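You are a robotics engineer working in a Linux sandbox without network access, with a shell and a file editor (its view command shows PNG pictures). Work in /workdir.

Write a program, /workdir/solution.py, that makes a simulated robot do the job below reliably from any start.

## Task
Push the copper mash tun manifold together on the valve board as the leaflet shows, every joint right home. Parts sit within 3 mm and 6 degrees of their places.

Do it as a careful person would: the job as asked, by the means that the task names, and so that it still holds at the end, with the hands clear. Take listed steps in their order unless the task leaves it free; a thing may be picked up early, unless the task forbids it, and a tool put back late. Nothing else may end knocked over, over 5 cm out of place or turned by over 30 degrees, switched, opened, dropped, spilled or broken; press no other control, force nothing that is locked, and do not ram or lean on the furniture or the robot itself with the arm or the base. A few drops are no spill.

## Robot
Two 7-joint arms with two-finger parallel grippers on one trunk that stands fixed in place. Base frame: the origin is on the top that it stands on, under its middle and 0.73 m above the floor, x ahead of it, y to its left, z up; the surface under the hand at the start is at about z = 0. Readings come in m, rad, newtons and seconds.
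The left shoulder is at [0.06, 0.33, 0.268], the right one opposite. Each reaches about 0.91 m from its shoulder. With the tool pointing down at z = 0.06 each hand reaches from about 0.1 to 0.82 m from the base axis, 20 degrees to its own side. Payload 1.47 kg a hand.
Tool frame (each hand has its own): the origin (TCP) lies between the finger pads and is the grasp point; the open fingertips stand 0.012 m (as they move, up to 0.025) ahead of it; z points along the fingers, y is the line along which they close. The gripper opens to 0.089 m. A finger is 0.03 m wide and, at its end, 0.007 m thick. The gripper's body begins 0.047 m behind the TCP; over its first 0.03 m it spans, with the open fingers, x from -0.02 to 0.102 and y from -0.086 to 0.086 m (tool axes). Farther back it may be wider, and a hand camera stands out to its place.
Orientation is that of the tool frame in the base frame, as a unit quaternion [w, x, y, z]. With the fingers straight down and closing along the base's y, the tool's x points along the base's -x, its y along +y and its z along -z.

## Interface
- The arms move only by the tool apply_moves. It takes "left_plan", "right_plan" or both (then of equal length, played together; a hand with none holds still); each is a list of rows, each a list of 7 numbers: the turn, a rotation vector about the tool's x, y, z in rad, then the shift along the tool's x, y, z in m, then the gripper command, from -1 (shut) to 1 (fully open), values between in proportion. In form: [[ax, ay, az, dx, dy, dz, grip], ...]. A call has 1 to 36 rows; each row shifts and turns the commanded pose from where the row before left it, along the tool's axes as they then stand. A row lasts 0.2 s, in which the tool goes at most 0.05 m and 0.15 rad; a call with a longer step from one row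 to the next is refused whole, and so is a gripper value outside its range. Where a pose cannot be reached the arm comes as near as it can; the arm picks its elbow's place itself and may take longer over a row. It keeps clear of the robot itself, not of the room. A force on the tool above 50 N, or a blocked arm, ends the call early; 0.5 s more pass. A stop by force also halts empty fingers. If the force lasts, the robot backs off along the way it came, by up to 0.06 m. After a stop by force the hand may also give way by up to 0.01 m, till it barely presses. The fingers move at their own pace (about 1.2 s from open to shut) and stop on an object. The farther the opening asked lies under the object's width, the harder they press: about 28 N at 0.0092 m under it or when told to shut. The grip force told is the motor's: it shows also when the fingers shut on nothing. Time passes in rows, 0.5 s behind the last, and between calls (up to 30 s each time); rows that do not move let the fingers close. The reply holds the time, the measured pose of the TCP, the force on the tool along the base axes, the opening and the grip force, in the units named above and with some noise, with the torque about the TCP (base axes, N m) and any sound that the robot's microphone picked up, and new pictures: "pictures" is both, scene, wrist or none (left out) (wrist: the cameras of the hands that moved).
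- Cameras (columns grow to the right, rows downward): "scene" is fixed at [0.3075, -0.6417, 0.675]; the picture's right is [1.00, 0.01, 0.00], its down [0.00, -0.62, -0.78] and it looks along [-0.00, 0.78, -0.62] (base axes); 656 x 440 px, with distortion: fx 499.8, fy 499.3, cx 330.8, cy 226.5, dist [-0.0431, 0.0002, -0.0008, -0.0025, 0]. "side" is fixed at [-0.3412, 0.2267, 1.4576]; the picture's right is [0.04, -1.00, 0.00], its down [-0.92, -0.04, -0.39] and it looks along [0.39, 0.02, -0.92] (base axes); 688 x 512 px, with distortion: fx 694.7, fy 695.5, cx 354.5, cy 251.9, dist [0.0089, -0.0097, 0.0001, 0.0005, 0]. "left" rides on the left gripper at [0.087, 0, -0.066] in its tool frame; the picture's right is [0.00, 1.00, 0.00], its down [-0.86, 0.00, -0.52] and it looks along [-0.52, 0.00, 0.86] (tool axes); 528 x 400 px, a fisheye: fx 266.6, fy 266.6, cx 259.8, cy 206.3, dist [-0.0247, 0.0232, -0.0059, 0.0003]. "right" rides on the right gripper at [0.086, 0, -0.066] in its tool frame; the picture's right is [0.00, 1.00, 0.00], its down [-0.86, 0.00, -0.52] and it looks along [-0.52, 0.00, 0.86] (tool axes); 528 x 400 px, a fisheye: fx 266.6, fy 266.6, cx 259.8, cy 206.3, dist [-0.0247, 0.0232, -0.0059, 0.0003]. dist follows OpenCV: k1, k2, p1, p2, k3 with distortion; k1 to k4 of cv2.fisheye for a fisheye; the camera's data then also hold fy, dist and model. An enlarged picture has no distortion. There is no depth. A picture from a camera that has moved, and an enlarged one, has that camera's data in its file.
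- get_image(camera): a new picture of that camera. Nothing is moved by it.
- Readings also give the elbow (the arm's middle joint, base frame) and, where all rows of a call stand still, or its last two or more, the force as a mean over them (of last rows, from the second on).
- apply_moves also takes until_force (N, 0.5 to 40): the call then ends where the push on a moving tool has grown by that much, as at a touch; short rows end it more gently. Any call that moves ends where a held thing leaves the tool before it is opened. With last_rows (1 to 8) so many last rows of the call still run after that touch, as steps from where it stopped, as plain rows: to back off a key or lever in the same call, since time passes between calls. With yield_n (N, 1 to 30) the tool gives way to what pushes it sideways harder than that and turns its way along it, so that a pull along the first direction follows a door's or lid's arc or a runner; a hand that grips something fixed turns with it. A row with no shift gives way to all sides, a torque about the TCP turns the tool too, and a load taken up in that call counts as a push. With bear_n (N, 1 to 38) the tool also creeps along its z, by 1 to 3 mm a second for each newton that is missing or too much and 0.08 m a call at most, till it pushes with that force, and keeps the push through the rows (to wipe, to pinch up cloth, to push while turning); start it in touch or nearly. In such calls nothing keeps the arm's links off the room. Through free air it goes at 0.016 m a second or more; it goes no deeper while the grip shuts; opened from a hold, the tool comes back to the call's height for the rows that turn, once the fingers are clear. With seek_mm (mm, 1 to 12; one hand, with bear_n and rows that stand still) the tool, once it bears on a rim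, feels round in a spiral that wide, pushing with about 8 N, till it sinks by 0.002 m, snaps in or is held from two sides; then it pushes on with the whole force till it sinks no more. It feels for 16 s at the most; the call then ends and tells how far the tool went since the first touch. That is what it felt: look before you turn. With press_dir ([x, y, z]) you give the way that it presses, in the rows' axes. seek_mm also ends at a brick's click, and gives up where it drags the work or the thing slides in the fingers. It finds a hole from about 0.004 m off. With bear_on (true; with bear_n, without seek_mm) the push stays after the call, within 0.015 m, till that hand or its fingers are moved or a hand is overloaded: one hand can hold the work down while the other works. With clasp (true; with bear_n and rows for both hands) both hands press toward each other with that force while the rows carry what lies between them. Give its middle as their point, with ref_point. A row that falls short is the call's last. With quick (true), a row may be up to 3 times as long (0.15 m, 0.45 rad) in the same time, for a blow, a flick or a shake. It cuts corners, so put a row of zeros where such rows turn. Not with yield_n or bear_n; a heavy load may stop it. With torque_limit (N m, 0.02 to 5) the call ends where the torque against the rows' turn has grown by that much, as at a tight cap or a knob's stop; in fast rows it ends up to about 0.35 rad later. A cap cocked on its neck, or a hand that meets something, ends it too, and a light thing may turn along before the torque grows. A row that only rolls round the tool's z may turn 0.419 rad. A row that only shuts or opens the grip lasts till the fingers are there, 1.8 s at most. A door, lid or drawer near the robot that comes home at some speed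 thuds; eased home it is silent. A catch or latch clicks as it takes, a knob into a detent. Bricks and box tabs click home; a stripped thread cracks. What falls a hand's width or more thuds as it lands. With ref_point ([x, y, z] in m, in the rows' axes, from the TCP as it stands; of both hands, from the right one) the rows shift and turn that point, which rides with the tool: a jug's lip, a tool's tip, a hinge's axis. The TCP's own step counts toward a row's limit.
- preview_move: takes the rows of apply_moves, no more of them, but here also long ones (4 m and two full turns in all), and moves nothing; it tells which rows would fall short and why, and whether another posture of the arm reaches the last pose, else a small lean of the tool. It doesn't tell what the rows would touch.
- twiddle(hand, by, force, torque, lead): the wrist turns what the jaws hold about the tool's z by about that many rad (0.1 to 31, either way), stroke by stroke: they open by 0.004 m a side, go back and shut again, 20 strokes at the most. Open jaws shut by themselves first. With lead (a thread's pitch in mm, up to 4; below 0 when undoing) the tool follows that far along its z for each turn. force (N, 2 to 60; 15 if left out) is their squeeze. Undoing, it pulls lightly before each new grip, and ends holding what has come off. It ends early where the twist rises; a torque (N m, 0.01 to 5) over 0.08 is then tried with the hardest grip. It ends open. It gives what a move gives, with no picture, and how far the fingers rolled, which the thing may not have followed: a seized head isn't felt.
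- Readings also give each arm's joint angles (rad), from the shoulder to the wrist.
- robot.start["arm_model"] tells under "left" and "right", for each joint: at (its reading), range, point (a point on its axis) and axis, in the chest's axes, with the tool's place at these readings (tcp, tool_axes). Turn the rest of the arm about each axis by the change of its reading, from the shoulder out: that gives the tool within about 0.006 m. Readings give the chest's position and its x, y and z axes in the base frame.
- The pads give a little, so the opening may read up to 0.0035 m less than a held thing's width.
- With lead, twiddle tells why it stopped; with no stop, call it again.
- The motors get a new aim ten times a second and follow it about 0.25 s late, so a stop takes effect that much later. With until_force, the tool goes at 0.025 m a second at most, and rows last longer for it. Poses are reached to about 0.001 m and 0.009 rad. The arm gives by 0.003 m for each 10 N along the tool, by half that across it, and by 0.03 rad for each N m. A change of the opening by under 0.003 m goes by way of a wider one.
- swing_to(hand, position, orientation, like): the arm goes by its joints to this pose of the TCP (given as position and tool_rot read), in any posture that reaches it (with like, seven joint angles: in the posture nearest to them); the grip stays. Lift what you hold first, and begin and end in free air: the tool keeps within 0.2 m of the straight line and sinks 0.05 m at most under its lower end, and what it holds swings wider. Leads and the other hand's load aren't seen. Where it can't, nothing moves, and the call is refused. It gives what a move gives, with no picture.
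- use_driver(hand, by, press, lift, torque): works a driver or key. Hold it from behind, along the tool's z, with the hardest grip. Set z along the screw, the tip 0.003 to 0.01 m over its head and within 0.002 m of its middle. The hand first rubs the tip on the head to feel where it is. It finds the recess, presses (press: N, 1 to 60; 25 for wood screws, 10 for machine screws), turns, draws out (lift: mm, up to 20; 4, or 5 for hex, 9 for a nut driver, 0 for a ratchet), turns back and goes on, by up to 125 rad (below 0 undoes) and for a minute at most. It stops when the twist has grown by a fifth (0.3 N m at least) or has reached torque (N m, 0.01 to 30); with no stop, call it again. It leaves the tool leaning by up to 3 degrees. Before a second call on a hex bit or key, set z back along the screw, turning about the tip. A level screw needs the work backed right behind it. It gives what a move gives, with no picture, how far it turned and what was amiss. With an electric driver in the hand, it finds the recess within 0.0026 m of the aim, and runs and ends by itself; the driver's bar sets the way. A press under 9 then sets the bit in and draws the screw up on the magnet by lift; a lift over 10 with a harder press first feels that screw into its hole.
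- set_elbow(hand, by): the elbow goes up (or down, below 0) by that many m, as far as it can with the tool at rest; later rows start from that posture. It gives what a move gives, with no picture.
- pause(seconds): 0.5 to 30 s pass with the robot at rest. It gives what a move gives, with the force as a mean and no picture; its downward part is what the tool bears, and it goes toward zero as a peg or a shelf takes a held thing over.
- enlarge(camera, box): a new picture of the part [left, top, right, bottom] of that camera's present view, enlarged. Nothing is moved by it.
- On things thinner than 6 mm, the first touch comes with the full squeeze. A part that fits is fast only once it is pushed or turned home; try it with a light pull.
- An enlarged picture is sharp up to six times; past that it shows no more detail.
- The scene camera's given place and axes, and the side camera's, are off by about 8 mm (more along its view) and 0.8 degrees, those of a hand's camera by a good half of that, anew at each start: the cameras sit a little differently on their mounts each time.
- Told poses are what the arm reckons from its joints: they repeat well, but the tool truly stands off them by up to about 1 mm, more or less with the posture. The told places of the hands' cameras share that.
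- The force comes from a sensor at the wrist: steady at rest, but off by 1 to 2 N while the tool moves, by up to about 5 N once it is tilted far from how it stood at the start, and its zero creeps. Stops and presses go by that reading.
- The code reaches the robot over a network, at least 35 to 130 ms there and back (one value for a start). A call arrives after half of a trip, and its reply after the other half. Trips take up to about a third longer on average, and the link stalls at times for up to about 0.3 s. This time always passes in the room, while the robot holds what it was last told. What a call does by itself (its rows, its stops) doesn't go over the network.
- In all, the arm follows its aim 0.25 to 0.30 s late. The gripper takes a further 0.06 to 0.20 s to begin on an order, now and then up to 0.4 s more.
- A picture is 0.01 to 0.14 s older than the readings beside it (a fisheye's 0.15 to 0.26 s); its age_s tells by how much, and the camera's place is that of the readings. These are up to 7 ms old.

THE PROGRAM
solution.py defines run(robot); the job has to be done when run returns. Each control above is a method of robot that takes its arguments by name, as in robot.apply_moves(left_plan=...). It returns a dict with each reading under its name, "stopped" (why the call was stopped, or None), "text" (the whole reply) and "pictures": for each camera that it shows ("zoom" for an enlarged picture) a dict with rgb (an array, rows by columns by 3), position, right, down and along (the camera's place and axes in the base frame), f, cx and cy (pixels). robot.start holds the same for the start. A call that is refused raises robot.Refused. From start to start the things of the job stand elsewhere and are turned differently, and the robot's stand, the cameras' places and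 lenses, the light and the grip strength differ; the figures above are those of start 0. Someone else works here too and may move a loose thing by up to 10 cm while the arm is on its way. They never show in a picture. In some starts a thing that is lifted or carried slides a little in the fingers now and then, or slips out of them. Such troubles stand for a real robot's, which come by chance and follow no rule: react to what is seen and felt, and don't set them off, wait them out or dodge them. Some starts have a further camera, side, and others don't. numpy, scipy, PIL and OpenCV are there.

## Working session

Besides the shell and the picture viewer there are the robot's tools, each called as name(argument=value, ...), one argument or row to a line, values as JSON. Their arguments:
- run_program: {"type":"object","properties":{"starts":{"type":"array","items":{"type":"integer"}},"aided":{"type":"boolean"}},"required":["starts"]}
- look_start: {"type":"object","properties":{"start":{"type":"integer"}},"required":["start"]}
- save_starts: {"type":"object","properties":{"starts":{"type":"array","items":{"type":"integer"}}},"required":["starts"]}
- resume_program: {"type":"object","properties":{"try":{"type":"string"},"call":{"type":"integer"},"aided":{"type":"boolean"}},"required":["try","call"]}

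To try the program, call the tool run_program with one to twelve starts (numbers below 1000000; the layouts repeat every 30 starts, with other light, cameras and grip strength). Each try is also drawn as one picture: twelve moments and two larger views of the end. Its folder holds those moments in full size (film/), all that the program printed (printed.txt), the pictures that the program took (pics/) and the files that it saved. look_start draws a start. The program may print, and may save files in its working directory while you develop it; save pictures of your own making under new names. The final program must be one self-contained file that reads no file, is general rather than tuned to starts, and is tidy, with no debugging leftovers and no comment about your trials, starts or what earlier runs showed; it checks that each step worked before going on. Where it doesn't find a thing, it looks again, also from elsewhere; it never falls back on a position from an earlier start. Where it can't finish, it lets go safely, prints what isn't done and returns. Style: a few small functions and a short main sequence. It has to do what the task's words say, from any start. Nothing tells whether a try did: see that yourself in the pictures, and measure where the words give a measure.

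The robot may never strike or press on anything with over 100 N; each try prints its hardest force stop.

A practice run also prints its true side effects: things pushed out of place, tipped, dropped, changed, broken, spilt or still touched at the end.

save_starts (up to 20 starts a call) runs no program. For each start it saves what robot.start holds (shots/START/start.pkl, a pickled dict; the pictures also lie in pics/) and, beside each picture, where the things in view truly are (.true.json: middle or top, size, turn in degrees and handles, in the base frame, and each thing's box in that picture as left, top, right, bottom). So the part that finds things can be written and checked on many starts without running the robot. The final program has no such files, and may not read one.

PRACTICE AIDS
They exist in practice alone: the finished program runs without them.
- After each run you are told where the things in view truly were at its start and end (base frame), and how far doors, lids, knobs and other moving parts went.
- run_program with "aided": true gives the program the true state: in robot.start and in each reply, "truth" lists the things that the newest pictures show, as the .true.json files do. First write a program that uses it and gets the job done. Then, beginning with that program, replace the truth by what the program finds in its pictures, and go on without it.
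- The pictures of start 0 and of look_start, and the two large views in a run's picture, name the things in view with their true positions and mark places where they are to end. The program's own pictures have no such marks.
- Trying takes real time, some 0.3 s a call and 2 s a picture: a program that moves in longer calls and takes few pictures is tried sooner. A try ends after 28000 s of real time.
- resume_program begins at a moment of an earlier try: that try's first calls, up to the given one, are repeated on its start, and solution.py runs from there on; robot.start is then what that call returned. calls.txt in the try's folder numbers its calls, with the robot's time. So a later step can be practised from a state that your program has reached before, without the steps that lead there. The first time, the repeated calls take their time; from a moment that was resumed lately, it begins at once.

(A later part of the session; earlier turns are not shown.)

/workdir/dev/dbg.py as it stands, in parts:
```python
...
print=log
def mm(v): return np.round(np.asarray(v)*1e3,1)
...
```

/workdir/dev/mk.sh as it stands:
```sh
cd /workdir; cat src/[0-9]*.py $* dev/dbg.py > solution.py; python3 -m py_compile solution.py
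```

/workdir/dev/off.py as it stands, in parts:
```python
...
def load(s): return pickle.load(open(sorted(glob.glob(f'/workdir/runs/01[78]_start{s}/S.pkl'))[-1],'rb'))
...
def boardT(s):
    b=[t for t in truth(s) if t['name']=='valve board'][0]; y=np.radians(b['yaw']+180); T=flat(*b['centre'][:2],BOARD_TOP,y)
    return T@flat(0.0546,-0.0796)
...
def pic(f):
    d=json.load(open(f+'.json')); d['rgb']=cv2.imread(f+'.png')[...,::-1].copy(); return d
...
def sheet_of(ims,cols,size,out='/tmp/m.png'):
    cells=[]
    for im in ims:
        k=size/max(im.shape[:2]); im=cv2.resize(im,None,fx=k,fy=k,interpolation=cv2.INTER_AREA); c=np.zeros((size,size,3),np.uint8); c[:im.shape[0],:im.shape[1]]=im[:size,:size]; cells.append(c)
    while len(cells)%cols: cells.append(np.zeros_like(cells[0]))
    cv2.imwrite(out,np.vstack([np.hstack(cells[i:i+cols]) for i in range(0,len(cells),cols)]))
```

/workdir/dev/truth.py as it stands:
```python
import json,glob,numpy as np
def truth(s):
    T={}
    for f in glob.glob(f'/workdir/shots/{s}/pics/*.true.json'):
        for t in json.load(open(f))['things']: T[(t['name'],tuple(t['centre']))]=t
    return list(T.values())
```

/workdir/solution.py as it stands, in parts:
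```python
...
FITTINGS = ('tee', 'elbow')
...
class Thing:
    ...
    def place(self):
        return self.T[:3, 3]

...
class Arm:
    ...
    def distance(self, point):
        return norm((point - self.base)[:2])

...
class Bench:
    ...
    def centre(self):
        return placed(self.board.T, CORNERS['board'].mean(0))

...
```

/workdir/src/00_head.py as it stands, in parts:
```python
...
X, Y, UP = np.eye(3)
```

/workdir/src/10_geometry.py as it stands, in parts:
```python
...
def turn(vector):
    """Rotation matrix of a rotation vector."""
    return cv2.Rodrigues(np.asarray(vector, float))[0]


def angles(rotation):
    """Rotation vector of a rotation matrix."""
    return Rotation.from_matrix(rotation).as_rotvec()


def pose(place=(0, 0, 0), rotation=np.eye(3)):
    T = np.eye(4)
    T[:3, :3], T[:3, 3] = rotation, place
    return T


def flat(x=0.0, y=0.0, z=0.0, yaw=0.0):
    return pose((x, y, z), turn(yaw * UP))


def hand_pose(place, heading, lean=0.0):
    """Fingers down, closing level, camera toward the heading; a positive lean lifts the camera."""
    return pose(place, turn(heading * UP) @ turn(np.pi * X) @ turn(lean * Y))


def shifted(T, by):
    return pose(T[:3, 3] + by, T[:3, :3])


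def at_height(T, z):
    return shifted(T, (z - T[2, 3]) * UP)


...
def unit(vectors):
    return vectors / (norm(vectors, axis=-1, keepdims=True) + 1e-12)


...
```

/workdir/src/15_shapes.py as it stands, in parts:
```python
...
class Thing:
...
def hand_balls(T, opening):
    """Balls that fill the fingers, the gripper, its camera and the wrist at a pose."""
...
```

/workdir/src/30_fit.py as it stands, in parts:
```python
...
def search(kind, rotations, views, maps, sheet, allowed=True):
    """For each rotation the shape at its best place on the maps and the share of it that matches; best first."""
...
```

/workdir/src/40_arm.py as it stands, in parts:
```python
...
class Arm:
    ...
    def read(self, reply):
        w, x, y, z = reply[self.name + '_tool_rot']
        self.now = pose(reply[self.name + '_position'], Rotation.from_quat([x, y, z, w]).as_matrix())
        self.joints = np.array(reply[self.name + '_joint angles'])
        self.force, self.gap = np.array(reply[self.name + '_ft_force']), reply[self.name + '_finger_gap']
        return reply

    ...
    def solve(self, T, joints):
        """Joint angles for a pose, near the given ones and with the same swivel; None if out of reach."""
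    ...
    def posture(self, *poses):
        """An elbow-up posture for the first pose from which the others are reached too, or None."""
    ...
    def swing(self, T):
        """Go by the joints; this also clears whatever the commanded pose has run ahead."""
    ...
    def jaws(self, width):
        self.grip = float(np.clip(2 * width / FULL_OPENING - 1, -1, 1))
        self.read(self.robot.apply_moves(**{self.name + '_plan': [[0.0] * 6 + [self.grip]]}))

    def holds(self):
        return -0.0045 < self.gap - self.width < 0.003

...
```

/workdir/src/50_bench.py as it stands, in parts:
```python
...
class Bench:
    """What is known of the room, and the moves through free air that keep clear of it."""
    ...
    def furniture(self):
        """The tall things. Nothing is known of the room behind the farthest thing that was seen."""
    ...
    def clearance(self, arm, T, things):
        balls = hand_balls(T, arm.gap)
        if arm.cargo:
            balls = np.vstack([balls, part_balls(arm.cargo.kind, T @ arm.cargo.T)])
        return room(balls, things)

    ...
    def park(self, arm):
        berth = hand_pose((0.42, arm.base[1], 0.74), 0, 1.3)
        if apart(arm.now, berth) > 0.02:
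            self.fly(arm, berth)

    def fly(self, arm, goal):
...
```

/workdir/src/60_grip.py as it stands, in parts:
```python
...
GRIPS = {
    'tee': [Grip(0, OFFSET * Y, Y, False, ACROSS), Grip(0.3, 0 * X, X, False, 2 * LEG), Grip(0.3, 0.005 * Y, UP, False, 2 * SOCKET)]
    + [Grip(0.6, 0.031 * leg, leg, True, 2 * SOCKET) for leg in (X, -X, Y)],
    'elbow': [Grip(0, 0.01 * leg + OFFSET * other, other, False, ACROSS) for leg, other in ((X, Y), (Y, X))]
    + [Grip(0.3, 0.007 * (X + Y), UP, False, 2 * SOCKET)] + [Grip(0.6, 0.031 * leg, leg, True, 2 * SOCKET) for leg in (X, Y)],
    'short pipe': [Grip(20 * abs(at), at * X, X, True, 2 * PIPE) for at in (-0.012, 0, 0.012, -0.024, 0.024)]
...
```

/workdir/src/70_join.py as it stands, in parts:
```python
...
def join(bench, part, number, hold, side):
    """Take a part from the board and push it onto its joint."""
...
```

View /tmp/m.png

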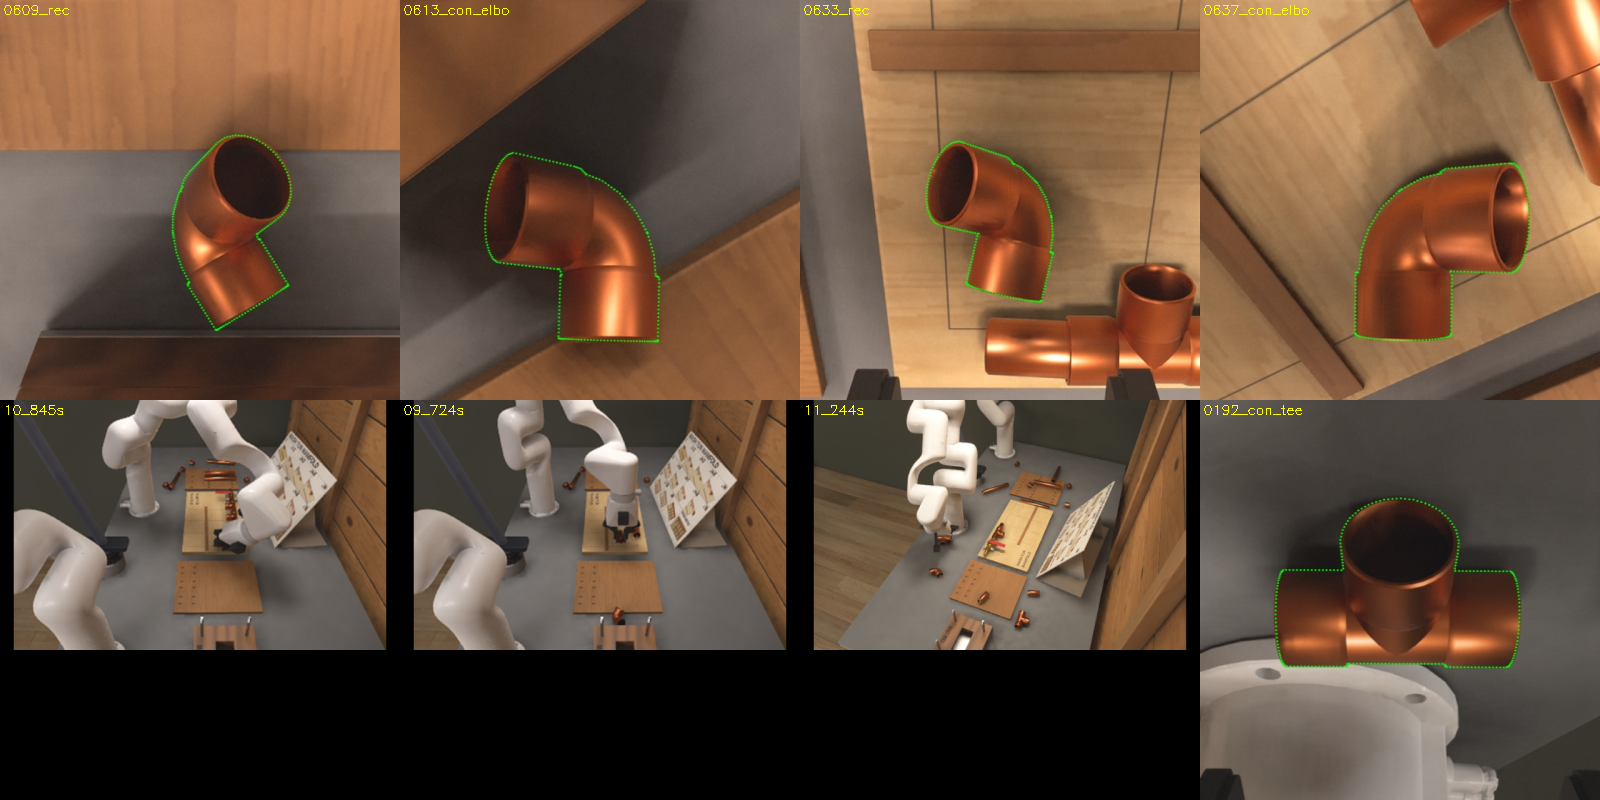

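```bash
cd /workdir && cat > /tmp/w.py <<'E'
exec(open('/workdir/dev/off.py').read())
ims=[]
for n in (700,723,747):
    d=pic(f'runs/020_start0/pics/{n}_left'); ims.append(d['rgb'][100:400,110:410,::-1]); print(np.round(d['along'],2),np.round(d['right'],2))
sheet_of(ims,3,450)
class R: start=pickle.load(open('shots/0/start.pkl','rb'))
b=Bench(R); b.board=Thing('board',boardT(0)); b.leaflet=Thing('leaflet',flat(0.52,0.245)); b.arms=[b.both[0]]
p=Thing('elbow',pose((0.3678,0.1045,0.0261),turn(0.69*unit(X-Y)))); b.loose=[p]; print(p.T)
for h in list(holds(b,p,GRIPS['elbow'],(0,0.3,-0.3,0.55,-0.55,0.8,1.05)))[:12]: print(round(h.cost,2),h.width,(inv(p.T)@h.T)[:3,3],(inv(p.T)@h.T)[:3,2].round(2),h.T[2,:3].round(2))
E
python3 /tmp/w.py
```

```text
[-0.08  0.5  -0.86] [ 0.01 -0.87 -0.5 ]
[-0.54 -0.05 -0.84] [ 0.84  0.   -0.54]
[-0.46 -0.05 -0.89] [ 0.89  0.   -0.46]
[[ 0.8856 -0.1144 -0.4501  0.3678]
 [-0.1144  0.8856 -0.4501  0.1045]
 [ 0.4501  0.4501  0.7712  0.0261]
 [ 0.      0.      0.      1.    ]]
0.9 0.0266 [0.0383 0.0073 0.0126] [-0.45 -0.45 -0.77] [ 0. -0. -1.]
0.9 0.0266 [0.0383 0.0073 0.0126] [-0.45 -0.45 -0.77] [-0.  0. -1.]
0.93 0.0266 [0.0073 0.0383 0.0126] [-0.45 -0.45 -0.77] [ 0.  0. -1.]
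0.93 0.0266 [0.0073 0.0383 0.0126] [-0.45 -0.45 -0.77] [ 0. -0. -1.]
1.14 0.0266 [0.0101 0.035  0.0173] [-0.5  -0.17 -0.85] [-0.3   0.   -0.96]
1.14 0.0266 [0.0101 0.035  0.0173] [-0.5  -0.17 -0.85] [ 0.3  -0.   -0.96]
1.14 0.0266 [0.0447 0.0076 0.013 ] [-0.69 -0.36 -0.62] [ 0.3  -0.   -0.96]
1.14 0.0266 [0.035  0.0101 0.0173] [-0.17 -0.5  -0.85] [-0.3  -0.   -0.96]
1.14 0.0266 [0.035  0.0101 0.0173] [-0.17 -0.5  -0.85] [ 0.3   0.   -0.96]
1.14 0.0266 [0.0447 0.0076 0.013 ] [-0.69 -0.36 -0.62] [-0.3   0.   -0.96]
1.16 0.0266 [0.0076 0.0447 0.013 ] [-0.36 -0.69 -0.62] [ 0.3   0.   -0.96]
1.16 0.0266 [0.0076 0.0447 0.013 ] [-0.36 -0.69 -0.62] [-0.3  -0.   -0.96]
```

View /tmp/m.png

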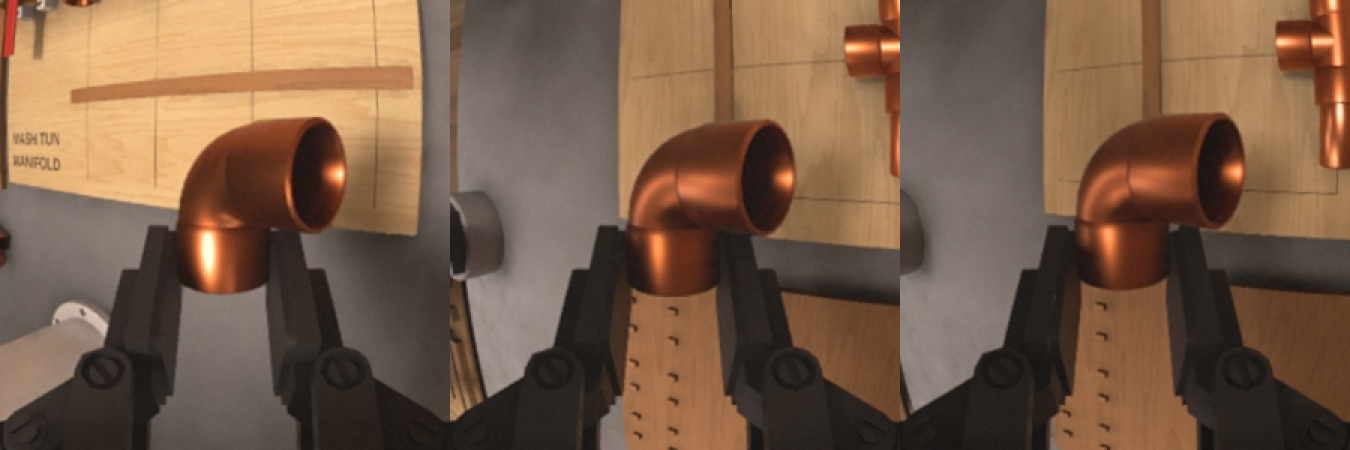

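```bash
cd /workdir && cat > dev/p1.py <<'E'


def run(robot):
    b=Bench(robot); a=b.both[1]; b.park(b.both[0]); a.midline=-0.3
    a.jaws(0.056)
    texts=set()
    for r in (0.075,0.1,0.13,0.17):
        for lean in (-0.55,-0.3,0.3,0.55,0.8,1.05):
            line=[]
            for h in (0,30,60,90,120,150,180):
                T=hand_pose(a.base+(r,0,0.028),np.radians(h),lean); q=a.posture(T)
                if q is None: line.append('    .     '); continue
                c=b.clearance(a,T,b.furniture())
                S=shifted(T,(0.1,0,0.12))
                if not a.swing(S): line.append(' noswing  '); continue
                L=a.now; row=[*angles(L[:3,:3].T@T[:3,:3]),*(L[:3,:3].T@(T[:3,3]-L[:3,3])),a.grip]
                t=robot.preview_move(right_plan=[[float(x) for x in row]])['text']
                ok='short' not in t or 'no row' in t.lower()
                if len(texts)<8 and t[:60] not in texts: texts.add(t[:60]); print(r,lean,h,t[:400])
                line.append(f"{'ok' if ok else 'NO'} {c*1e3:3.0f} {q[3]:.1f}")
            print(r,lean,' | '.join(line))
E
sh dev/mk.sh dev/p1.py
```

```text
(no output)
```

run_program(
  starts=[4],
  aided=true,
)

```text
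start 4: the program ran to its end; ended at 22 s after 22 calls; force stops 0; side effects: none; picture: runs/021_start4/film.png
truly, at the start (base frame, m): valve board middle [0.346, 0.045, 0.028], turned -90.0 degrees; drilled pipe middle [0.348, 0.58, 0.011], turned 147.0 degrees; stop end middle [0.194, 0.299, 0.014], turned 34.0 degrees; drilled pipe middle [0.388, 0.405, 0.02], turned -90.0 degrees; stop end middle [0.459, 0.565, 0.014], turned -43.0 degrees; drilled pipe middle [0.388, 0.353, 0.02], turned -90.0 degrees; stop end middle [0.281, 0.279, 0.023], turned -178.0 degrees; drilled pipe middle [0.198, 0.438, 0.011], turned -5.0 degrees; stop end middle [0.265, 0.562, 0.014], turned 140.0 degrees; copper tee middle [0.117, -0.158, 0.014], turned -171.0 degrees; short pipe middle [0.19, -0.136, 0.011], turned -128.0 degrees; copper tee middle [0.435, -0.363, 0.023], turned -41.0 degrees; short pipe middle [0.469, -0.188, 0.02], turned -8.0 degrees; copper tee middle [0.52, -0.256, 0.014], turned 59.0 degrees; short pipe middle [0.294, -0.403, 0.016], turned -75.0 degrees; copper elbow middle [0.23, -0.416, 0.014], turned 41.0 degrees
truly, at the end (base frame, m): valve board middle [0.346, 0.045, 0.028], turned -90.0 degrees; drilled pipe middle [0.348, 0.58, 0.011], turned 147.0 degrees; stop end middle [0.194, 0.299, 0.014], turned 34.0 degrees; drilled pipe middle [0.388, 0.405, 0.02], turned -90.0 degrees; stop end middle [0.459, 0.565, 0.014], turned -43.0 degrees; drilled pipe middle [0.388, 0.353, 0.02], turned -90.0 degrees; stop end middle [0.281, 0.279, 0.023], turned -178.0 degrees; drilled pipe middle [0.198, 0.438, 0.011], turned -5.0 degrees; stop end middle [0.265, 0.562, 0.014], turned 140.0 degrees; copper tee middle [0.117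, -0.158, 0.014], turned -171.0 degrees; short pipe middle [0.19, -0.136, 0.011], turned -128.0 degrees; copper tee middle [0.435, -0.363, 0.023], turned -41.0 degrees; short pipe middle [0.469, -0.188, 0.02], turned -8.0 degrees; copper tee middle [0.52, -0.256, 0.014], turned 59.0 degrees; short pipe middle [0.294, -0.403, 0.016], turned -75.0 degrees; copper elbow middle [0.23, -0.416, 0.014], turned 41.0 degrees
```

```bash
cd /workdir && cut -c1-420 runs/021_start4/log.txt
```

```text
[2 5s] 0.075 -0.55     .      |     .      |     .      |     .      |     .      |     .      |     .     
[2 5s] 0.075 -0.3     .      |     .      |     .      |     .      |     .      |     .      |     .     
[2 5s] 0.075 0.3     .      |     .      |     .      |     .      |     .      |     .      |     .     
[2 5s] 0.075 0.55     .      |     .      |     .      |     .      |     .      |     .      |     .     
[2 5s] 0.075 0.8     .      |     .      |     .      |     .      |     .      |     .      |     .     
[2 5s] 0.075 1.05     .      |     .      |     .      |     .      |     .      |     .      |     .     
[4 9s] 0.1 -0.55 0 every row is in reach
[4 9s] 0.1 -0.55 ok  19 3.1 |     .      |     .      |     .      |     .      |     .      |     .     
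[4 9s] 0.1 -0.3     .      |     .      |     .      |     .      |     .      |     .      |     .     
[4 9s] 0.1 0.3     .      |     .      |     .      |     .      |     .      |     .      |     .     
[4 9s] 0.1 0.55     .      |     .      |     .      |     .      |     .      |     .      |     .     
[4 9s] 0.1 0.8     .      |     .      |     .      |     .      |     .      |     .      |     .     
[4 9s] 0.1 1.05     .      |     .      |     .      |     .      |     .      |     .      |     .     
[10 12s] 0.13 -0.55 ok  30 3.0 | ok  30 3.0 | ok  25 3.1 |     .      |     .      |     .      |     .     
[10 12s] 0.13 -0.3     .      |     .      |     .      |     .      |     .      |     .      |     .     
[10 12s] 0.13 0.3     .      |     .      |     .      |     .      |     .      |     .      |     .     
[10 12s] 0.13 0.55     .      |     .      |     .      |     .      |     .      |     .      |     .     
[10 12s] 0.13 0.8     .      |     .      |     .      |     .      |     .      |     .      |     .     
[10 12s] 0.13 1.05     .      |     .      |     .      |     .      |     .      |     .      |     .     
[16 16s] 0.17 -0.55 ok  30 2.8 | ok  30 2.9 | ok  30 2.9 |     .      |     .      |     .      |     .     
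[20 19s] 0.17 -0.3 ok  30 3.0 | ok  30 3.1 |     .      |     .      |     .      |     .      |     .     
[20 19s] 0.17 0.3     .      |     .      |     .      |     .      |     .      |     .      |     .     
[22 22s] 0.17 0.55     .      |     .      |     .      |     .      | ok  30 2.9 |     .      |     .     
[22 22s] 0.17 0.8     .      |     .      |     .      |     .      |     .      |     .      |     .     
[22 22s] 0.17 1.05     .      |     .      |     .      |     .      |     .      |     .      |     .     
[22 22s] END real 10 cpu 1
```

```bash
cd /workdir && cat > /tmp/w.py <<'E'
exec(open('/workdir/dev/off.py').read())
class R: start=pickle.load(open('shots/4/start.pkl','rb'))
b=Bench(R); a=b.both[1]; a.midline=-0.3
lim=a.limits.copy(); rng=np.random.default_rng(0)
for r in (0.075,0.1,0.13):
    for lean in (-0.7,0.55,0.8,1.05):
        line=[]
        for h in (0,60,90,120,140,160):
            T=hand_pose(a.base+(r,0,0.028),np.radians(h),lean); q=a.posture(T); a.limits=lim*3+np.array([[-3,3]])
            sols=[]
            for k in range(12):
                s=a.solve(T,[rng.uniform(-1.5,1.5),rng.uniform(-.5,1),0,2.5,rng.uniform(-2,2),rng.uniform(-1,1),rng.uniform(-3,3)])
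                if s is not None:
                    s=(s+np.pi)%(2*np.pi)-np.pi; s[3]%=2*np.pi
                    if s[3]<3.4 and abs(s[0])<2: sols.append(s)
            a.limits=lim
            s=min(sols,key=lambda s:abs(s[4])) if sols else None
            line.append(('Y' if q is not None else '-')+(f"{b.clearance(a,T,b.furniture())*1e3:3.0f} "+' '.join(f'{x:.1f}' for x in s[[1,3,4,5,6]]) if sols else '  none'))
        print(r,lean,' | '.join(f'{l:26}' for l in line))
E
python3 /tmp/w.py
```

```text
0.075 -0.7 Y 15 -0.2 3.0 0.0 1.0 0.0  | --25 -0.3 3.1 -0.3 1.0 -0.1 | --30 -0.4 3.2 -0.4 1.0 -0.2 | --58 -0.8 3.4 -0.4 1.2 -0.3 | -  none                    | --68 2.4 3.2 -1.2 -2.5 1.1
0.075 0.55 --90 2.2 3.3 -0.8 -2.5 -1.7 | --58 0.2 3.0 -2.7 -0.5 -0.0 | --32 -0.9 3.3 0.3 1.1 -2.8 | --25 -0.6 3.2 0.3 1.0 -2.9 | --17 -0.5 3.2 0.2 1.0 -3.0 | --28 -0.5 3.1 0.1 1.0 -3.1
0.075 0.8 --90 2.3 2.9 -0.0 -2.9 -0.0 | --54 -0.4 3.3 0.4 1.1 -3.0 | --30 -0.3 3.1 0.4 1.0 -3.0 | --25 -0.1 3.0 0.3 1.0 -3.0 | - -9 -0.1 3.0 0.2 1.1 -3.1 | - -5 -0.1 2.9 0.1 1.1 -3.1
0.075 1.05 --73 2.3 3.1 1.8 -2.7 2.1  | --51 0.1 3.1 0.4 1.1 -3.1  | --30 0.1 2.9 0.4 1.1 -3.1  | --24 0.2 2.8 0.3 1.2 -3.1  | - -8 0.2 2.8 0.2 1.2 -3.1  | -  5 0.2 2.8 0.1 1.2 -3.1 
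0.1 -0.7 Y 29 -0.1 2.9 0.0 1.0 -0.0 | Y -1 -0.2 3.0 -0.3 1.0 -0.2 | --13 -0.4 3.2 -0.5 1.0 -0.3 | --47 -0.7 3.4 -0.5 1.1 -0.4 | -  none                    | --60 2.4 3.2 -1.1 -2.4 1.0
0.1 0.55 --85 2.0 3.2 -0.0 -2.6 -0.0 | --42 0.2 3.0 -2.6 -0.5 -0.1 | --20 -0.7 3.3 0.4 1.0 -2.7 | - -1 -0.5 3.2 0.3 1.0 -2.9 | -  6 -0.4 3.1 0.2 0.9 -3.0 | - -4 -0.3 3.1 0.1 1.0 -3.1
0.1 0.8 --86 2.2 3.0 -0.0 -2.8 -0.0 | --48 -0.4 3.3 0.6 1.0 -2.9 | --10 -0.2 3.1 0.5 1.0 -3.0 | - -1 -0.1 3.0 0.3 1.0 -3.0 | - 10 -0.0 2.9 0.2 1.1 -3.1 | - 14 -0.0 2.9 0.1 1.1 -3.1
0.1 1.05 --89 2.2 3.1 -1.5 -2.6 -1.8 | --47 0.1 3.1 0.6 1.1 -3.1  | - -5 0.1 2.9 0.5 1.1 -3.1  | - -0 0.2 2.8 0.3 1.2 -3.1  | -  9 0.2 2.7 0.2 1.2 -3.1  | - 19 0.3 2.7 0.1 1.3 -3.1 
0.13 -0.7 Y 30 -0.0 2.8 0.0 1.0 0.0  | Y 17 -0.1 3.0 -0.4 1.0 -0.2 | -  8 -0.3 3.1 -0.6 0.9 -0.3 | --17 -0.6 3.3 -0.7 1.0 -0.5 | --27 0.4 3.1 2.4 -0.4 -2.8 | -  none                   
0.13 0.55 --115 1.7 3.3 0.0 -2.4 0.0 | --12 0.2 3.0 -2.4 -0.5 -0.1 | -  3 -0.5 3.2 0.6 0.9 -2.7 | - 17 -0.3 3.1 0.4 0.9 -2.9 | - 20 -0.3 3.0 0.3 0.9 -3.0 | - 20 -0.2 3.0 0.1 0.9 -3.0
0.13 0.8 --79 2.0 3.2 1.0 -2.3 1.6  | --19 -0.4 3.2 0.8 1.0 -2.9 | - 11 -0.1 3.0 0.6 1.0 -2.9 | - 18 -0.0 2.9 0.4 1.1 -3.0 | - 24 0.0 2.8 0.3 1.1 -3.0  | - 28 0.1 2.8 0.1 1.1 -3.1 
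0.13 1.05 --93 2.1 2.9 -0.0 -2.9 -0.0 | --22 0.1 3.1 0.8 1.1 -3.1  | - 11 0.2 2.9 0.6 1.1 -3.1  | - 18 0.3 2.7 0.4 1.2 -3.1  | - 27 0.3 2.6 0.3 1.3 -3.1  | - 30 0.3 2.6 0.1 1.3 -3.1 
```

```bash
cd /workdir && cat > dev/p1.py <<'E'


def run(robot):
    print(robot.start['text'][:900])
    r=robot.apply_moves(right_plan=[[0,0,0,0,0,0,0.25]]); print(r['text'][:300])
    R=Rotation.from_quat(np.roll(r['right_tool_rot'],-1)).as_matrix(); print(R)
    for d in ((0,0,-0.004),(0,0,-0.008),(0,0.005,0),(0,-0.005,-0.005)):
        print(d,robot.preview_move(right_plan=[[0,0,0,*(R.T@d).tolist(),0.25]])['text'][:400])
E
cat src/[0-9]*.py dev/p1.py > solution.py; sed -n 186,196p runs/020_start8/calls.txt
cat > dev/t11.py <<'E'
exec(open('/workdir/dev/off.py').read())
def true_T(t):
    kind=t['name'].replace('copper ',''); yaw=t['yaw']+{'tee':180,'elbow':180,'short pipe':0,'valve board':180}.get(kind,90)
    T=flat(*t['centre'],np.radians(yaw))
    return T@flat(-0.00875*(kind=='elbow'),-0.00875*(kind in FITTINGS))
def bench_of(s):
    class R: start=pickle.load(open(f'/workdir/shots/{s}/start.pkl','rb'))
    b=Bench(R); b.board=Thing('board',boardT(s)); c=b.centre(); b.leaflet=Thing('leaflet',flat(0.53,c[1]))
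    for a in b.both: a.midline=c[1]
    b.arms=sorted(b.both,key=lambda a:a.distance(c))
    b.loose=[Thing(t['name'].replace('copper ',''),true_T(t)) for t in truth(s) if t['name']!='valve board']
    return b
if __name__=='__main__':
  for s in range(20):
    b=bench_of(s)
    for p in b.loose:
        h=next(holds(b,p,GRIPS[p.kind],(0,0.3,-0.3,0.55,-0.55,-0.7,0.8,1.05)),None); r=min(a.distance(p.place) for a in b.both)
        if not h or h.cost>1.3 or r<0.135: print(s,len(b.loose),p.kind,p.place.round(3),'r',r.round(3),h and (h.arm.name,h.arm.distance(p.place).round(2),round(h.cost,2),'lean',np.arcsin(h.T[2,0]).round(2),'j4',h.arm.posture(h.T)[3].round(2)))
E
python3 dev/t11.py
```

```text
186 230.3 s apply_moves
187 231.3 s pause
188 231.4 s enlarge
189 236.5 s swing_to
190 240.1 s apply_moves
191 241.2 s pause
192 241.2 s enlarge
193 242.1 s apply_moves
194 243.1 s apply_moves
195 244.1 s apply_moves
0 15 stop end [0.133 0.502 0.014] r 0.187 None
1 15 tee [0.147 0.259 0.014] r 0.112 ('right', np.float64(0.59), np.float64(0.89), 'lean', np.float64(-0.3), 'j4', np.float64(1.84))
2 15 stop end [0.178 0.345 0.014] r 0.119 ('left', np.float64(0.12), np.float64(1.13), 'lean', np.float64(-0.55), 'j4', np.float64(3.06))
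3 15 short pipe [ 0.285 -0.156  0.011] r 0.284 None
6 15 short pipe [ 0.1   -0.44   0.011] r 0.117 ('right', np.float64(0.12), np.float64(1.42), 'lean', np.float64(-0.55), 'j4', np.float64(3.03))
7 15 stop end [0.193 0.401 0.014] r 0.151 ('left', np.float64(0.15), np.float64(1.31), 'lean', np.float64(0.55), 'j4', np.float64(3.05))
7 15 short pipe [ 0.18  -0.268  0.011] r 0.135 ('left', np.float64(0.61), np.float64(0.69), 'lean', np.float64(-0.3), 'j4', np.float64(1.95))
8 15 drilled pipe [ 0.368 -0.062  0.011] r 0.408 None
8 15 tee [ 0.144 -0.242  0.014] r 0.121 ('right', np.float64(0.12), np.float64(0.83), 'lean', np.float64(-0.7), 'j4', np.float64(2.85))
8 15 tee [ 0.06  -0.428  0.014] r 0.098 ('right', np.float64(0.1), np.float64(1.34), 'lean', np.float64(-0.7), 'j4', np.float64(2.94))
9 15 stop end [0.059 0.254 0.014] r 0.076 ('left', np.float64(0.08), np.float64(1.71), 'lean', np.float64(-0.7), 'j4', np.float64(3.0))
10 15 stop end [0.131 0.223 0.014] r 0.128 ('right', np.float64(0.56), np.float64(1.25), 'lean', np.float64(0.0), 'j4', np.float64(1.87))
11 15 stop end [0.176 0.288 0.014] r 0.123 ('left', np.float64(0.12), np.float64(1.04), 'lean', np.float64(-0.55), 'j4', np.float64(3.01))
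11 15 stop end [0.101 0.422 0.014] r 0.101 ('left', np.float64(0.1), np.float64(2.1), 'lean', np.float64(-0.55), 'j4', np.float64(3.04))
12 15 stop end [0.097 0.442 0.014] r 0.118 ('left', np.float64(0.12), np.float64(1.14), 'lean', np.float64(-0.55), 'j4', np.float64(3.02))
13 15 short pipe [ 0.154 -0.267  0.011] r 0.113 ('left', np.float64(0.6), np.float64(1.3), 'lean', np.float64(-0.3), 'j4', np.float64(1.91))
16 15 tee [ 0.103 -0.228  0.014] r 0.111 ('left', np.float64(0.56), np.float64(0.77), 'lean', np.float64(-0.3), 'j4', np.float64(2.12))
17 15 tee [ 0.144 -0.401  0.014] r 0.11 ('right', np.float64(0.11), np.float64(1.55), 'lean', np.float64(-0.7), 'j4', np.float64(2.89))
18 15 short pipe [ 0.112 -0.207  0.011] r 0.133 ('left', np.float64(0.54), np.float64(0.49), 'lean', np.float64(-0.0), 'j4', np.float64(1.96))
```

resume_program(
  try="020_start8",
  call=195,
)

```text
start 8: the program ran to its end; ended at 245 s after 5 calls; force stops 0; side effects: none; picture: runs/022_start8/film.png
truly, at the start (base frame, m): valve board middle [0.355, -0.27, 0.028], turned 89.0 degrees; drilled pipe middle [0.408, 0.219, 0.017], turned 0.0 degrees; stop end middle [0.499, 0.142, 0.014], turned 33.0 degrees; drilled pipe middle [0.388, 0.105, 0.02], turned -90.0 degrees; stop end middle [0.173, 0.231, 0.014], turned -9.0 degrees; drilled pipe middle [0.14, -0.014, 0.011], turned 139.0 degrees; stop end middle [0.304, 0.065, 0.023], turned -113.0 degrees; drilled pipe middle [0.368, -0.062, 0.011], turned -91.0 degrees; stop end middle [0.521, -0.008, 0.014], turned -87.0 degrees; copper tee middle [0.137, -0.237, 0.014], turned -128.0 degrees; short pipe middle [0.391, -0.555, 0.02], turned 161.0 degrees; copper tee middle [0.515, -0.674, 0.014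], turned 92.0 degrees; short pipe middle [0.518, -0.549, 0.011], turned -163.0 degrees; copper tee middle [0.063, -0.436, 0.014], turned 21.0 degrees; short pipe middle [0.349, -0.643, 0.02], turned 73.0 degrees; copper elbow middle [0.117, -0.601, 0.014], turned 50.0 degrees
truly, at the end (base frame, m): valve board middle [0.355, -0.27, 0.028], turned 89.0 degrees; drilled pipe middle [0.408, 0.219, 0.017], turned 0.0 degrees; stop end middle [0.499, 0.142, 0.014], turned 33.0 degrees; drilled pipe middle [0.388, 0.105, 0.02], turned -90.0 degrees; stop end middle [0.173, 0.231, 0.014], turned -9.0 degrees; drilled pipe middle [0.14, -0.014, 0.011], turned 139.0 degrees; stop end middle [0.304, 0.065, 0.023], turned -113.0 degrees; drilled pipe middle [0.368, -0.062, 0.011], turned -91.0 degrees; stop end middle [0.521, -0.008, 0.014], turned -87.0 degrees; copper tee middle [0.283, -0.324, 0.031], turned 89.0 degrees; short pipe middle [0.275, -0.286, 0.029], turned 89.0 degrees; copper tee middle [0.515, -0.674, 0.014], turned 92.0 degrees; short pipe middle [0.518, -0.549, 0.011], turned -163.0 degrees; copper tee middle [0.063, -0.436, 0.014], turned 21.0 degrees; short pipe middle [0.347, -0.642, 0.02], turned 73.0 degrees; copper elbow middle [0.117, -0.601, 0.014], turned 50.0 degrees
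time: 244.1
left_position: [0.4206, 0.3291, 0.74]
left_tool_rot: [0.0, 0.796, 0.0, 0.605]
left_ft_force: [0.7, 0.7, 3.1]
left_moment: [0.03, 0.45, -0.07]
left_finger_gap: 0.0889
left_finger_force: 0.0
left_joint angles: [0.0, -0.787, 0.002, 1.901, -0.002, 0.728, 0.002]
left_elbow: [-0.1109, 0.33, 0.512]
right_position: [0.059, -0.4286, 0.0709]
right_tool_rot: [-0.156, 0.791, -0.548, -0.224]
right_ft_force: [0.1, -0.2, -0.5]
right_moment: [0.12, 0.0, 0.0]
right_finger_gap: 0.0731
right_finger_force: 0.1
right_joint angles: [-1.339, -0.56, -0.056, 3.042, -0.122, 1.208, -0.089]
right_elbow: [0.032, -0.2219, 0.544]
right hand out of reach, approached as far as the arm can: row 2 (row 2: the arm would meet the robot's body; short by 0.004 m and 0.0 rad)
right joints allow a turn about the tool's z of: [0.698, 0.0]
chest position: [0.0001, -0.0, 0.2681]
chest axes: [[1.0, 0.0, 0.0], [0.0, 1.0,
time: 245.3
left_position: [0.4206, 0.3291, 0.74]
left_tool_rot: [0.0, 0.796, -0.001, 0.605]
left_ft_force: [0.8, 0.8, 2.9]
left_mean force: [0.69, 0.89, 2.99]
left_moment: [0.03, 0.42, -0.08]
left_finger_gap: 0.0889
left_finger_force: 0.1
left_joint angles: [0.0, -0.787, 0.002, 1.901, -0.002, 0.728
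[[ 0.2993882  -0.93635863 -0.1833009 ]
 [-0.79665206 -0.35104253  0.49205145]
 [-0.52508303 -0.00128736 -0.85105003]]
(0, 0, -0.004) every row is in reach
(0, 0, -0.008) every row is in reach
(0, 0.005, 0) right hand would fall short: row 1 (row 1: the arm would meet the robot's body; short by 0.005 m and 0.0 rad; no clear posture reaches the last pose from here; it does with the tool turned by [0.157, -0.419, -0.279] rad about the base axes)
(0, -0.005, -0.005) every row is in reach
```

```bash
cd /workdir && cat > dev/p1.py <<'E'


def run(robot):
    import re
    b=Bench(robot); L,R=b.both
    def limit(a,T,d):
        "how far along d the hand gets"
        lo=None; N=a.now; rows=[[*angles(N[:3,:3].T@T[:3,:3]),*(N[:3,:3].T@(T[:3,3]-N[:3,3])),a.grip]]+[[0,0,0,*(T[:3,:3].T@d*0.004),a.grip]]*35
        t=robot.preview_move(**{a.name+'_plan':np.array(rows,float).tolist()})['text']
        m=re.search(r'row (\d+): ([^;]*)',t)
        if not m: return None,t[:80]
        return shifted(T,d*0.004*(int(m[1])-2)),m[2]
    def report(tag,a,base,T,d):
        S,why=limit(a,T,d)
        if S is None: print(tag,why); return
        B=hand_balls(S,a.gap); r=norm(B[:,:2]-base[:2],axis=1)-B[:,3]; i=r.argmin()
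        print(tag,'tcp r',norm(S[:2,3]-base[:2]).round(3),'nearest',r[i].round(3),'z',B[i,2].round(3),'model',mm(b.clearance(a,S,b.furniture())),why)
    b.park(L); R.midline=-0.3
    for gap in (0.0,0.04):
        R.jaws(gap)
        for az in (0,-1.5):
          for lean,z in ((-0.55,0.028),(-0.7,0.028),(-0.7,0.07),(-0.7,0.155)):
            u=turn(az*UP)@X; T=hand_pose(R.base+0.17*u+z*UP,az,lean)
            b.fly(R,at_height(T,0.16)); report(f'own gap{gap} az{az} lean{lean} z{z}',R,R.base,T,-u)
    for az in (-1.5,-0.8):
      for h,lean in ((az,0),(az+1.57,0),(az,-0.3),(az,-0.55)):
        u=turn(az*UP)@X; T=hand_pose(L.base+0.2*u+0.16*UP,h,lean)
        try: b.fly(R,at_height(shifted(T,0.03*u),0.16))
        except Trouble: print('no',az,h,lean); continue
        for z in (0.028,0.155): report(f'other az{az} h{h:.1f} lean{lean} z{z}',R,L.base,at_height(T,z),-u)
E
sh dev/mk.sh dev/p1.py
```

```text
(no output)
```

run_program(
  starts=[4],
  aided=true,
)

```text
start 4: the program ran to its end; ended at 38 s after 45 calls; force stops 0; side effects: none; picture: runs/023_start4/film.png
truly, at the start (base frame, m): valve board middle [0.346, 0.045, 0.028], turned -90.0 degrees; drilled pipe middle [0.348, 0.58, 0.011], turned 147.0 degrees; stop end middle [0.194, 0.299, 0.014], turned 34.0 degrees; drilled pipe middle [0.388, 0.405, 0.02], turned -90.0 degrees; stop end middle [0.459, 0.565, 0.014], turned -43.0 degrees; drilled pipe middle [0.388, 0.353, 0.02], turned -90.0 degrees; stop end middle [0.281, 0.279, 0.023], turned -178.0 degrees; drilled pipe middle [0.198, 0.438, 0.011], turned -5.0 degrees; stop end middle [0.265, 0.562, 0.014], turned 140.0 degrees; copper tee middle [0.117, -0.158, 0.014], turned -171.0 degrees; short pipe middle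 [0.19, -0.136, 0.011], turned -128.0 degrees; copper tee middle [0.435, -0.363, 0.023], turned -41.0 degrees; short pipe middle [0.469, -0.188, 0.02], turned -8.0 degrees; copper tee middle [0.52, -0.256, 0.014], turned 59.0 degrees; short pipe middle [0.294, -0.403, 0.016], turned -75.0 degrees; copper elbow middle [0.23, -0.416, 0.014], turned 41.0 degrees
truly, at the end (base frame, m): valve board middle [0.346, 0.045, 0.028], turned -90.0 degrees; drilled pipe middle [0.348, 0.58, 0.011], turned 147.0 degrees; stop end middle [0.194, 0.299, 0.014], turned 34.0 degrees; drilled pipe middle [0.388, 0.405, 0.02], turned -90.0 degrees; stop end middle [0.459, 0.565, 0.014], turned -43.0 degrees; drilled pipe middle [0.388, 0.353, 0.02], turned -90.0 degrees; stop end middle [0.281, 0.279, 0.023], turned -178.0 degrees; drilled pipe middle [0.198, 0.438, 0.011], turned -5.0 degrees; stop end middle [0.265, 0.562, 0.014], turned 140.0 degrees; copper tee middle [0.117, -0.158, 0.014], turned -171.0 degrees; short pipe middle [0.19, -0.136, 0.011], turned -128.0 degrees; copper tee middle [0.435, -0.363, 0.023], turned -41.0 degrees; short pipe middle [0.469, -0.188, 0.02], turned -8.0 degrees; copper tee middle [0.52, -0.256, 0.014], turned 59.0 degrees; short pipe middle [0.294, -0.403, 0.016], turned -75.0 degrees; copper elbow middle [0.23, -0.416, 0.014], turned 41.0 degrees
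```

```bash
cd /workdir; cut -d' ' -f3- runs/$(ls runs | tail -1)/log.txt | cut -c1-160
```

```text
own gap0.0 az0 lean-0.55 z0.028 tcp r 0.098 nearest 0.072 z 0.015 model 9.1 the arm would meet the robot's body
own gap0.0 az0 lean-0.7 z0.028 tcp r 0.098 nearest 0.07 z 0.019 model 10.5 the arm would meet the robot's body
own gap0.0 az0 lean-0.7 z0.07 tcp r 0.114 nearest 0.086 z 0.061 model 30.0 the arm would meet the robot's body
own gap0.0 az0 lean-0.7 z0.155 tcp r 0.102 nearest 0.074 z 0.146 model 14.0 the arm would meet the robot's body
own gap0.0 az-1.5 lean-0.55 z0.028 tcp r 0.078 nearest 0.052 z 0.015 model 1.3 the arm would meet the robot's body
own gap0.0 az-1.5 lean-0.7 z0.028 tcp r 0.082 nearest 0.054 z 0.019 model 3.3 the arm would meet the robot's body
own gap0.0 az-1.5 lean-0.7 z0.07 tcp r 0.094 nearest 0.066 z 0.061 model 18.7 the arm would meet the robot's body
own gap0.0 az-1.5 lean-0.7 z0.155 tcp r 0.094 nearest 0.066 z 0.146 model 9.8 the arm would meet the robot's body
own gap0.04 az0 lean-0.55 z0.028 tcp r 0.094 nearest 0.072 z 0.016 model 8.7 the arm would meet the robot's body
own gap0.04 az0 lean-0.7 z0.028 tcp r 0.098 nearest 0.074 z 0.019 model 11.5 the arm would meet the robot's body
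own gap0.04 az0 lean-0.7 z0.07 tcp r 0.106 nearest 0.082 z 0.061 model 30.0 the arm would meet the robot's body
own gap0.04 az0 lean-0.7 z0.155 tcp r 0.098 nearest 0.074 z 0.146 model 13.4 the arm would meet the robot's body
own gap0.04 az-1.5 lean-0.55 z0.028 tcp r 0.082 nearest 0.06 z 0.016 model 5.0 the arm would meet the robot's body
own gap0.04 az-1.5 lean-0.7 z0.028 tcp r 0.082 nearest 0.059 z 0.019 model 5.0 the arm would meet the robot's body
own gap0.04 az-1.5 lean-0.7 z0.07 tcp r 0.094 nearest 0.07 z 0.061 model 22.3 the arm would meet the robot's body
own gap0.04 az-1.5 lean-0.7 z0.155 tcp r 0.094 nearest 0.07 z 0.146 model 12.0 the arm would meet the robot's body
no -1.5 -1.5 0
other az-1.5 h0.1 lean0 z0.028 tcp r 0.176 nearest 0.113 z 0.093 model 30.0 the arm would meet the other arm
other az-1.5 h0.1 lean0 z0.155 tcp r 0.184 nearest 0.121 z 0.22 model 30.0 the arm would meet the other arm
no -1.5 -1.5 -0.3
other az-1.5 h-1.5 lean-0.55 z0.028 tcp r 0.204 nearest 0.18 z 0.016 model 6.9 the arm would meet the robot's body
other az-1.5 h-1.5 lean-0.55 z0.155 tcp r 0.14 nearest 0.117 z 0.143 model 21.4 the arm would meet the other arm
other az-0.8 h-0.8 lean0 z0.028 tcp r 0.136 nearest 0.079 z 0.133 model 10.0 the arm would meet the other arm
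other az-0.8 h-0.8 lean0 z0.155 tcp r 0.148 nearest 0.091 z 0.26 model 20.8 the arm would meet the other arm
other az-0.8 h0.8 lean0 z0.028 tcp r 0.148 nearest 0.085 z 0.093 model 19.8 the arm would meet the robot's body
other az-0.8 h0.8 lean0 z0.155 tcp r 0.14 nearest 0.077 z 0.22 model 7.0 the arm would meet the other arm
other az-0.8 h-0.8 lean-0.3 z0.028 tcp r 0.096 nearest 0.071 z 0.137 model 5.8 the arm would meet the robot's body
other az-0.8 h-0.8 lean-0.3 z0.155 tcp r 0.12 nearest 0.095 z 0.264 model 25.1 the arm would meet the other arm
other az-0.8 h-0.8 lean-0.55 z0.028 tcp r 0.092 nearest 0.07 z 0.016 model 7.6 the arm would meet the robot's body
other az-0.8 h-0.8 lean-0.55 z0.155 tcp r 0.096 nearest 0.074 z 0.143 model 13.6 the arm would meet the other arm
END real 45 cpu 1
```

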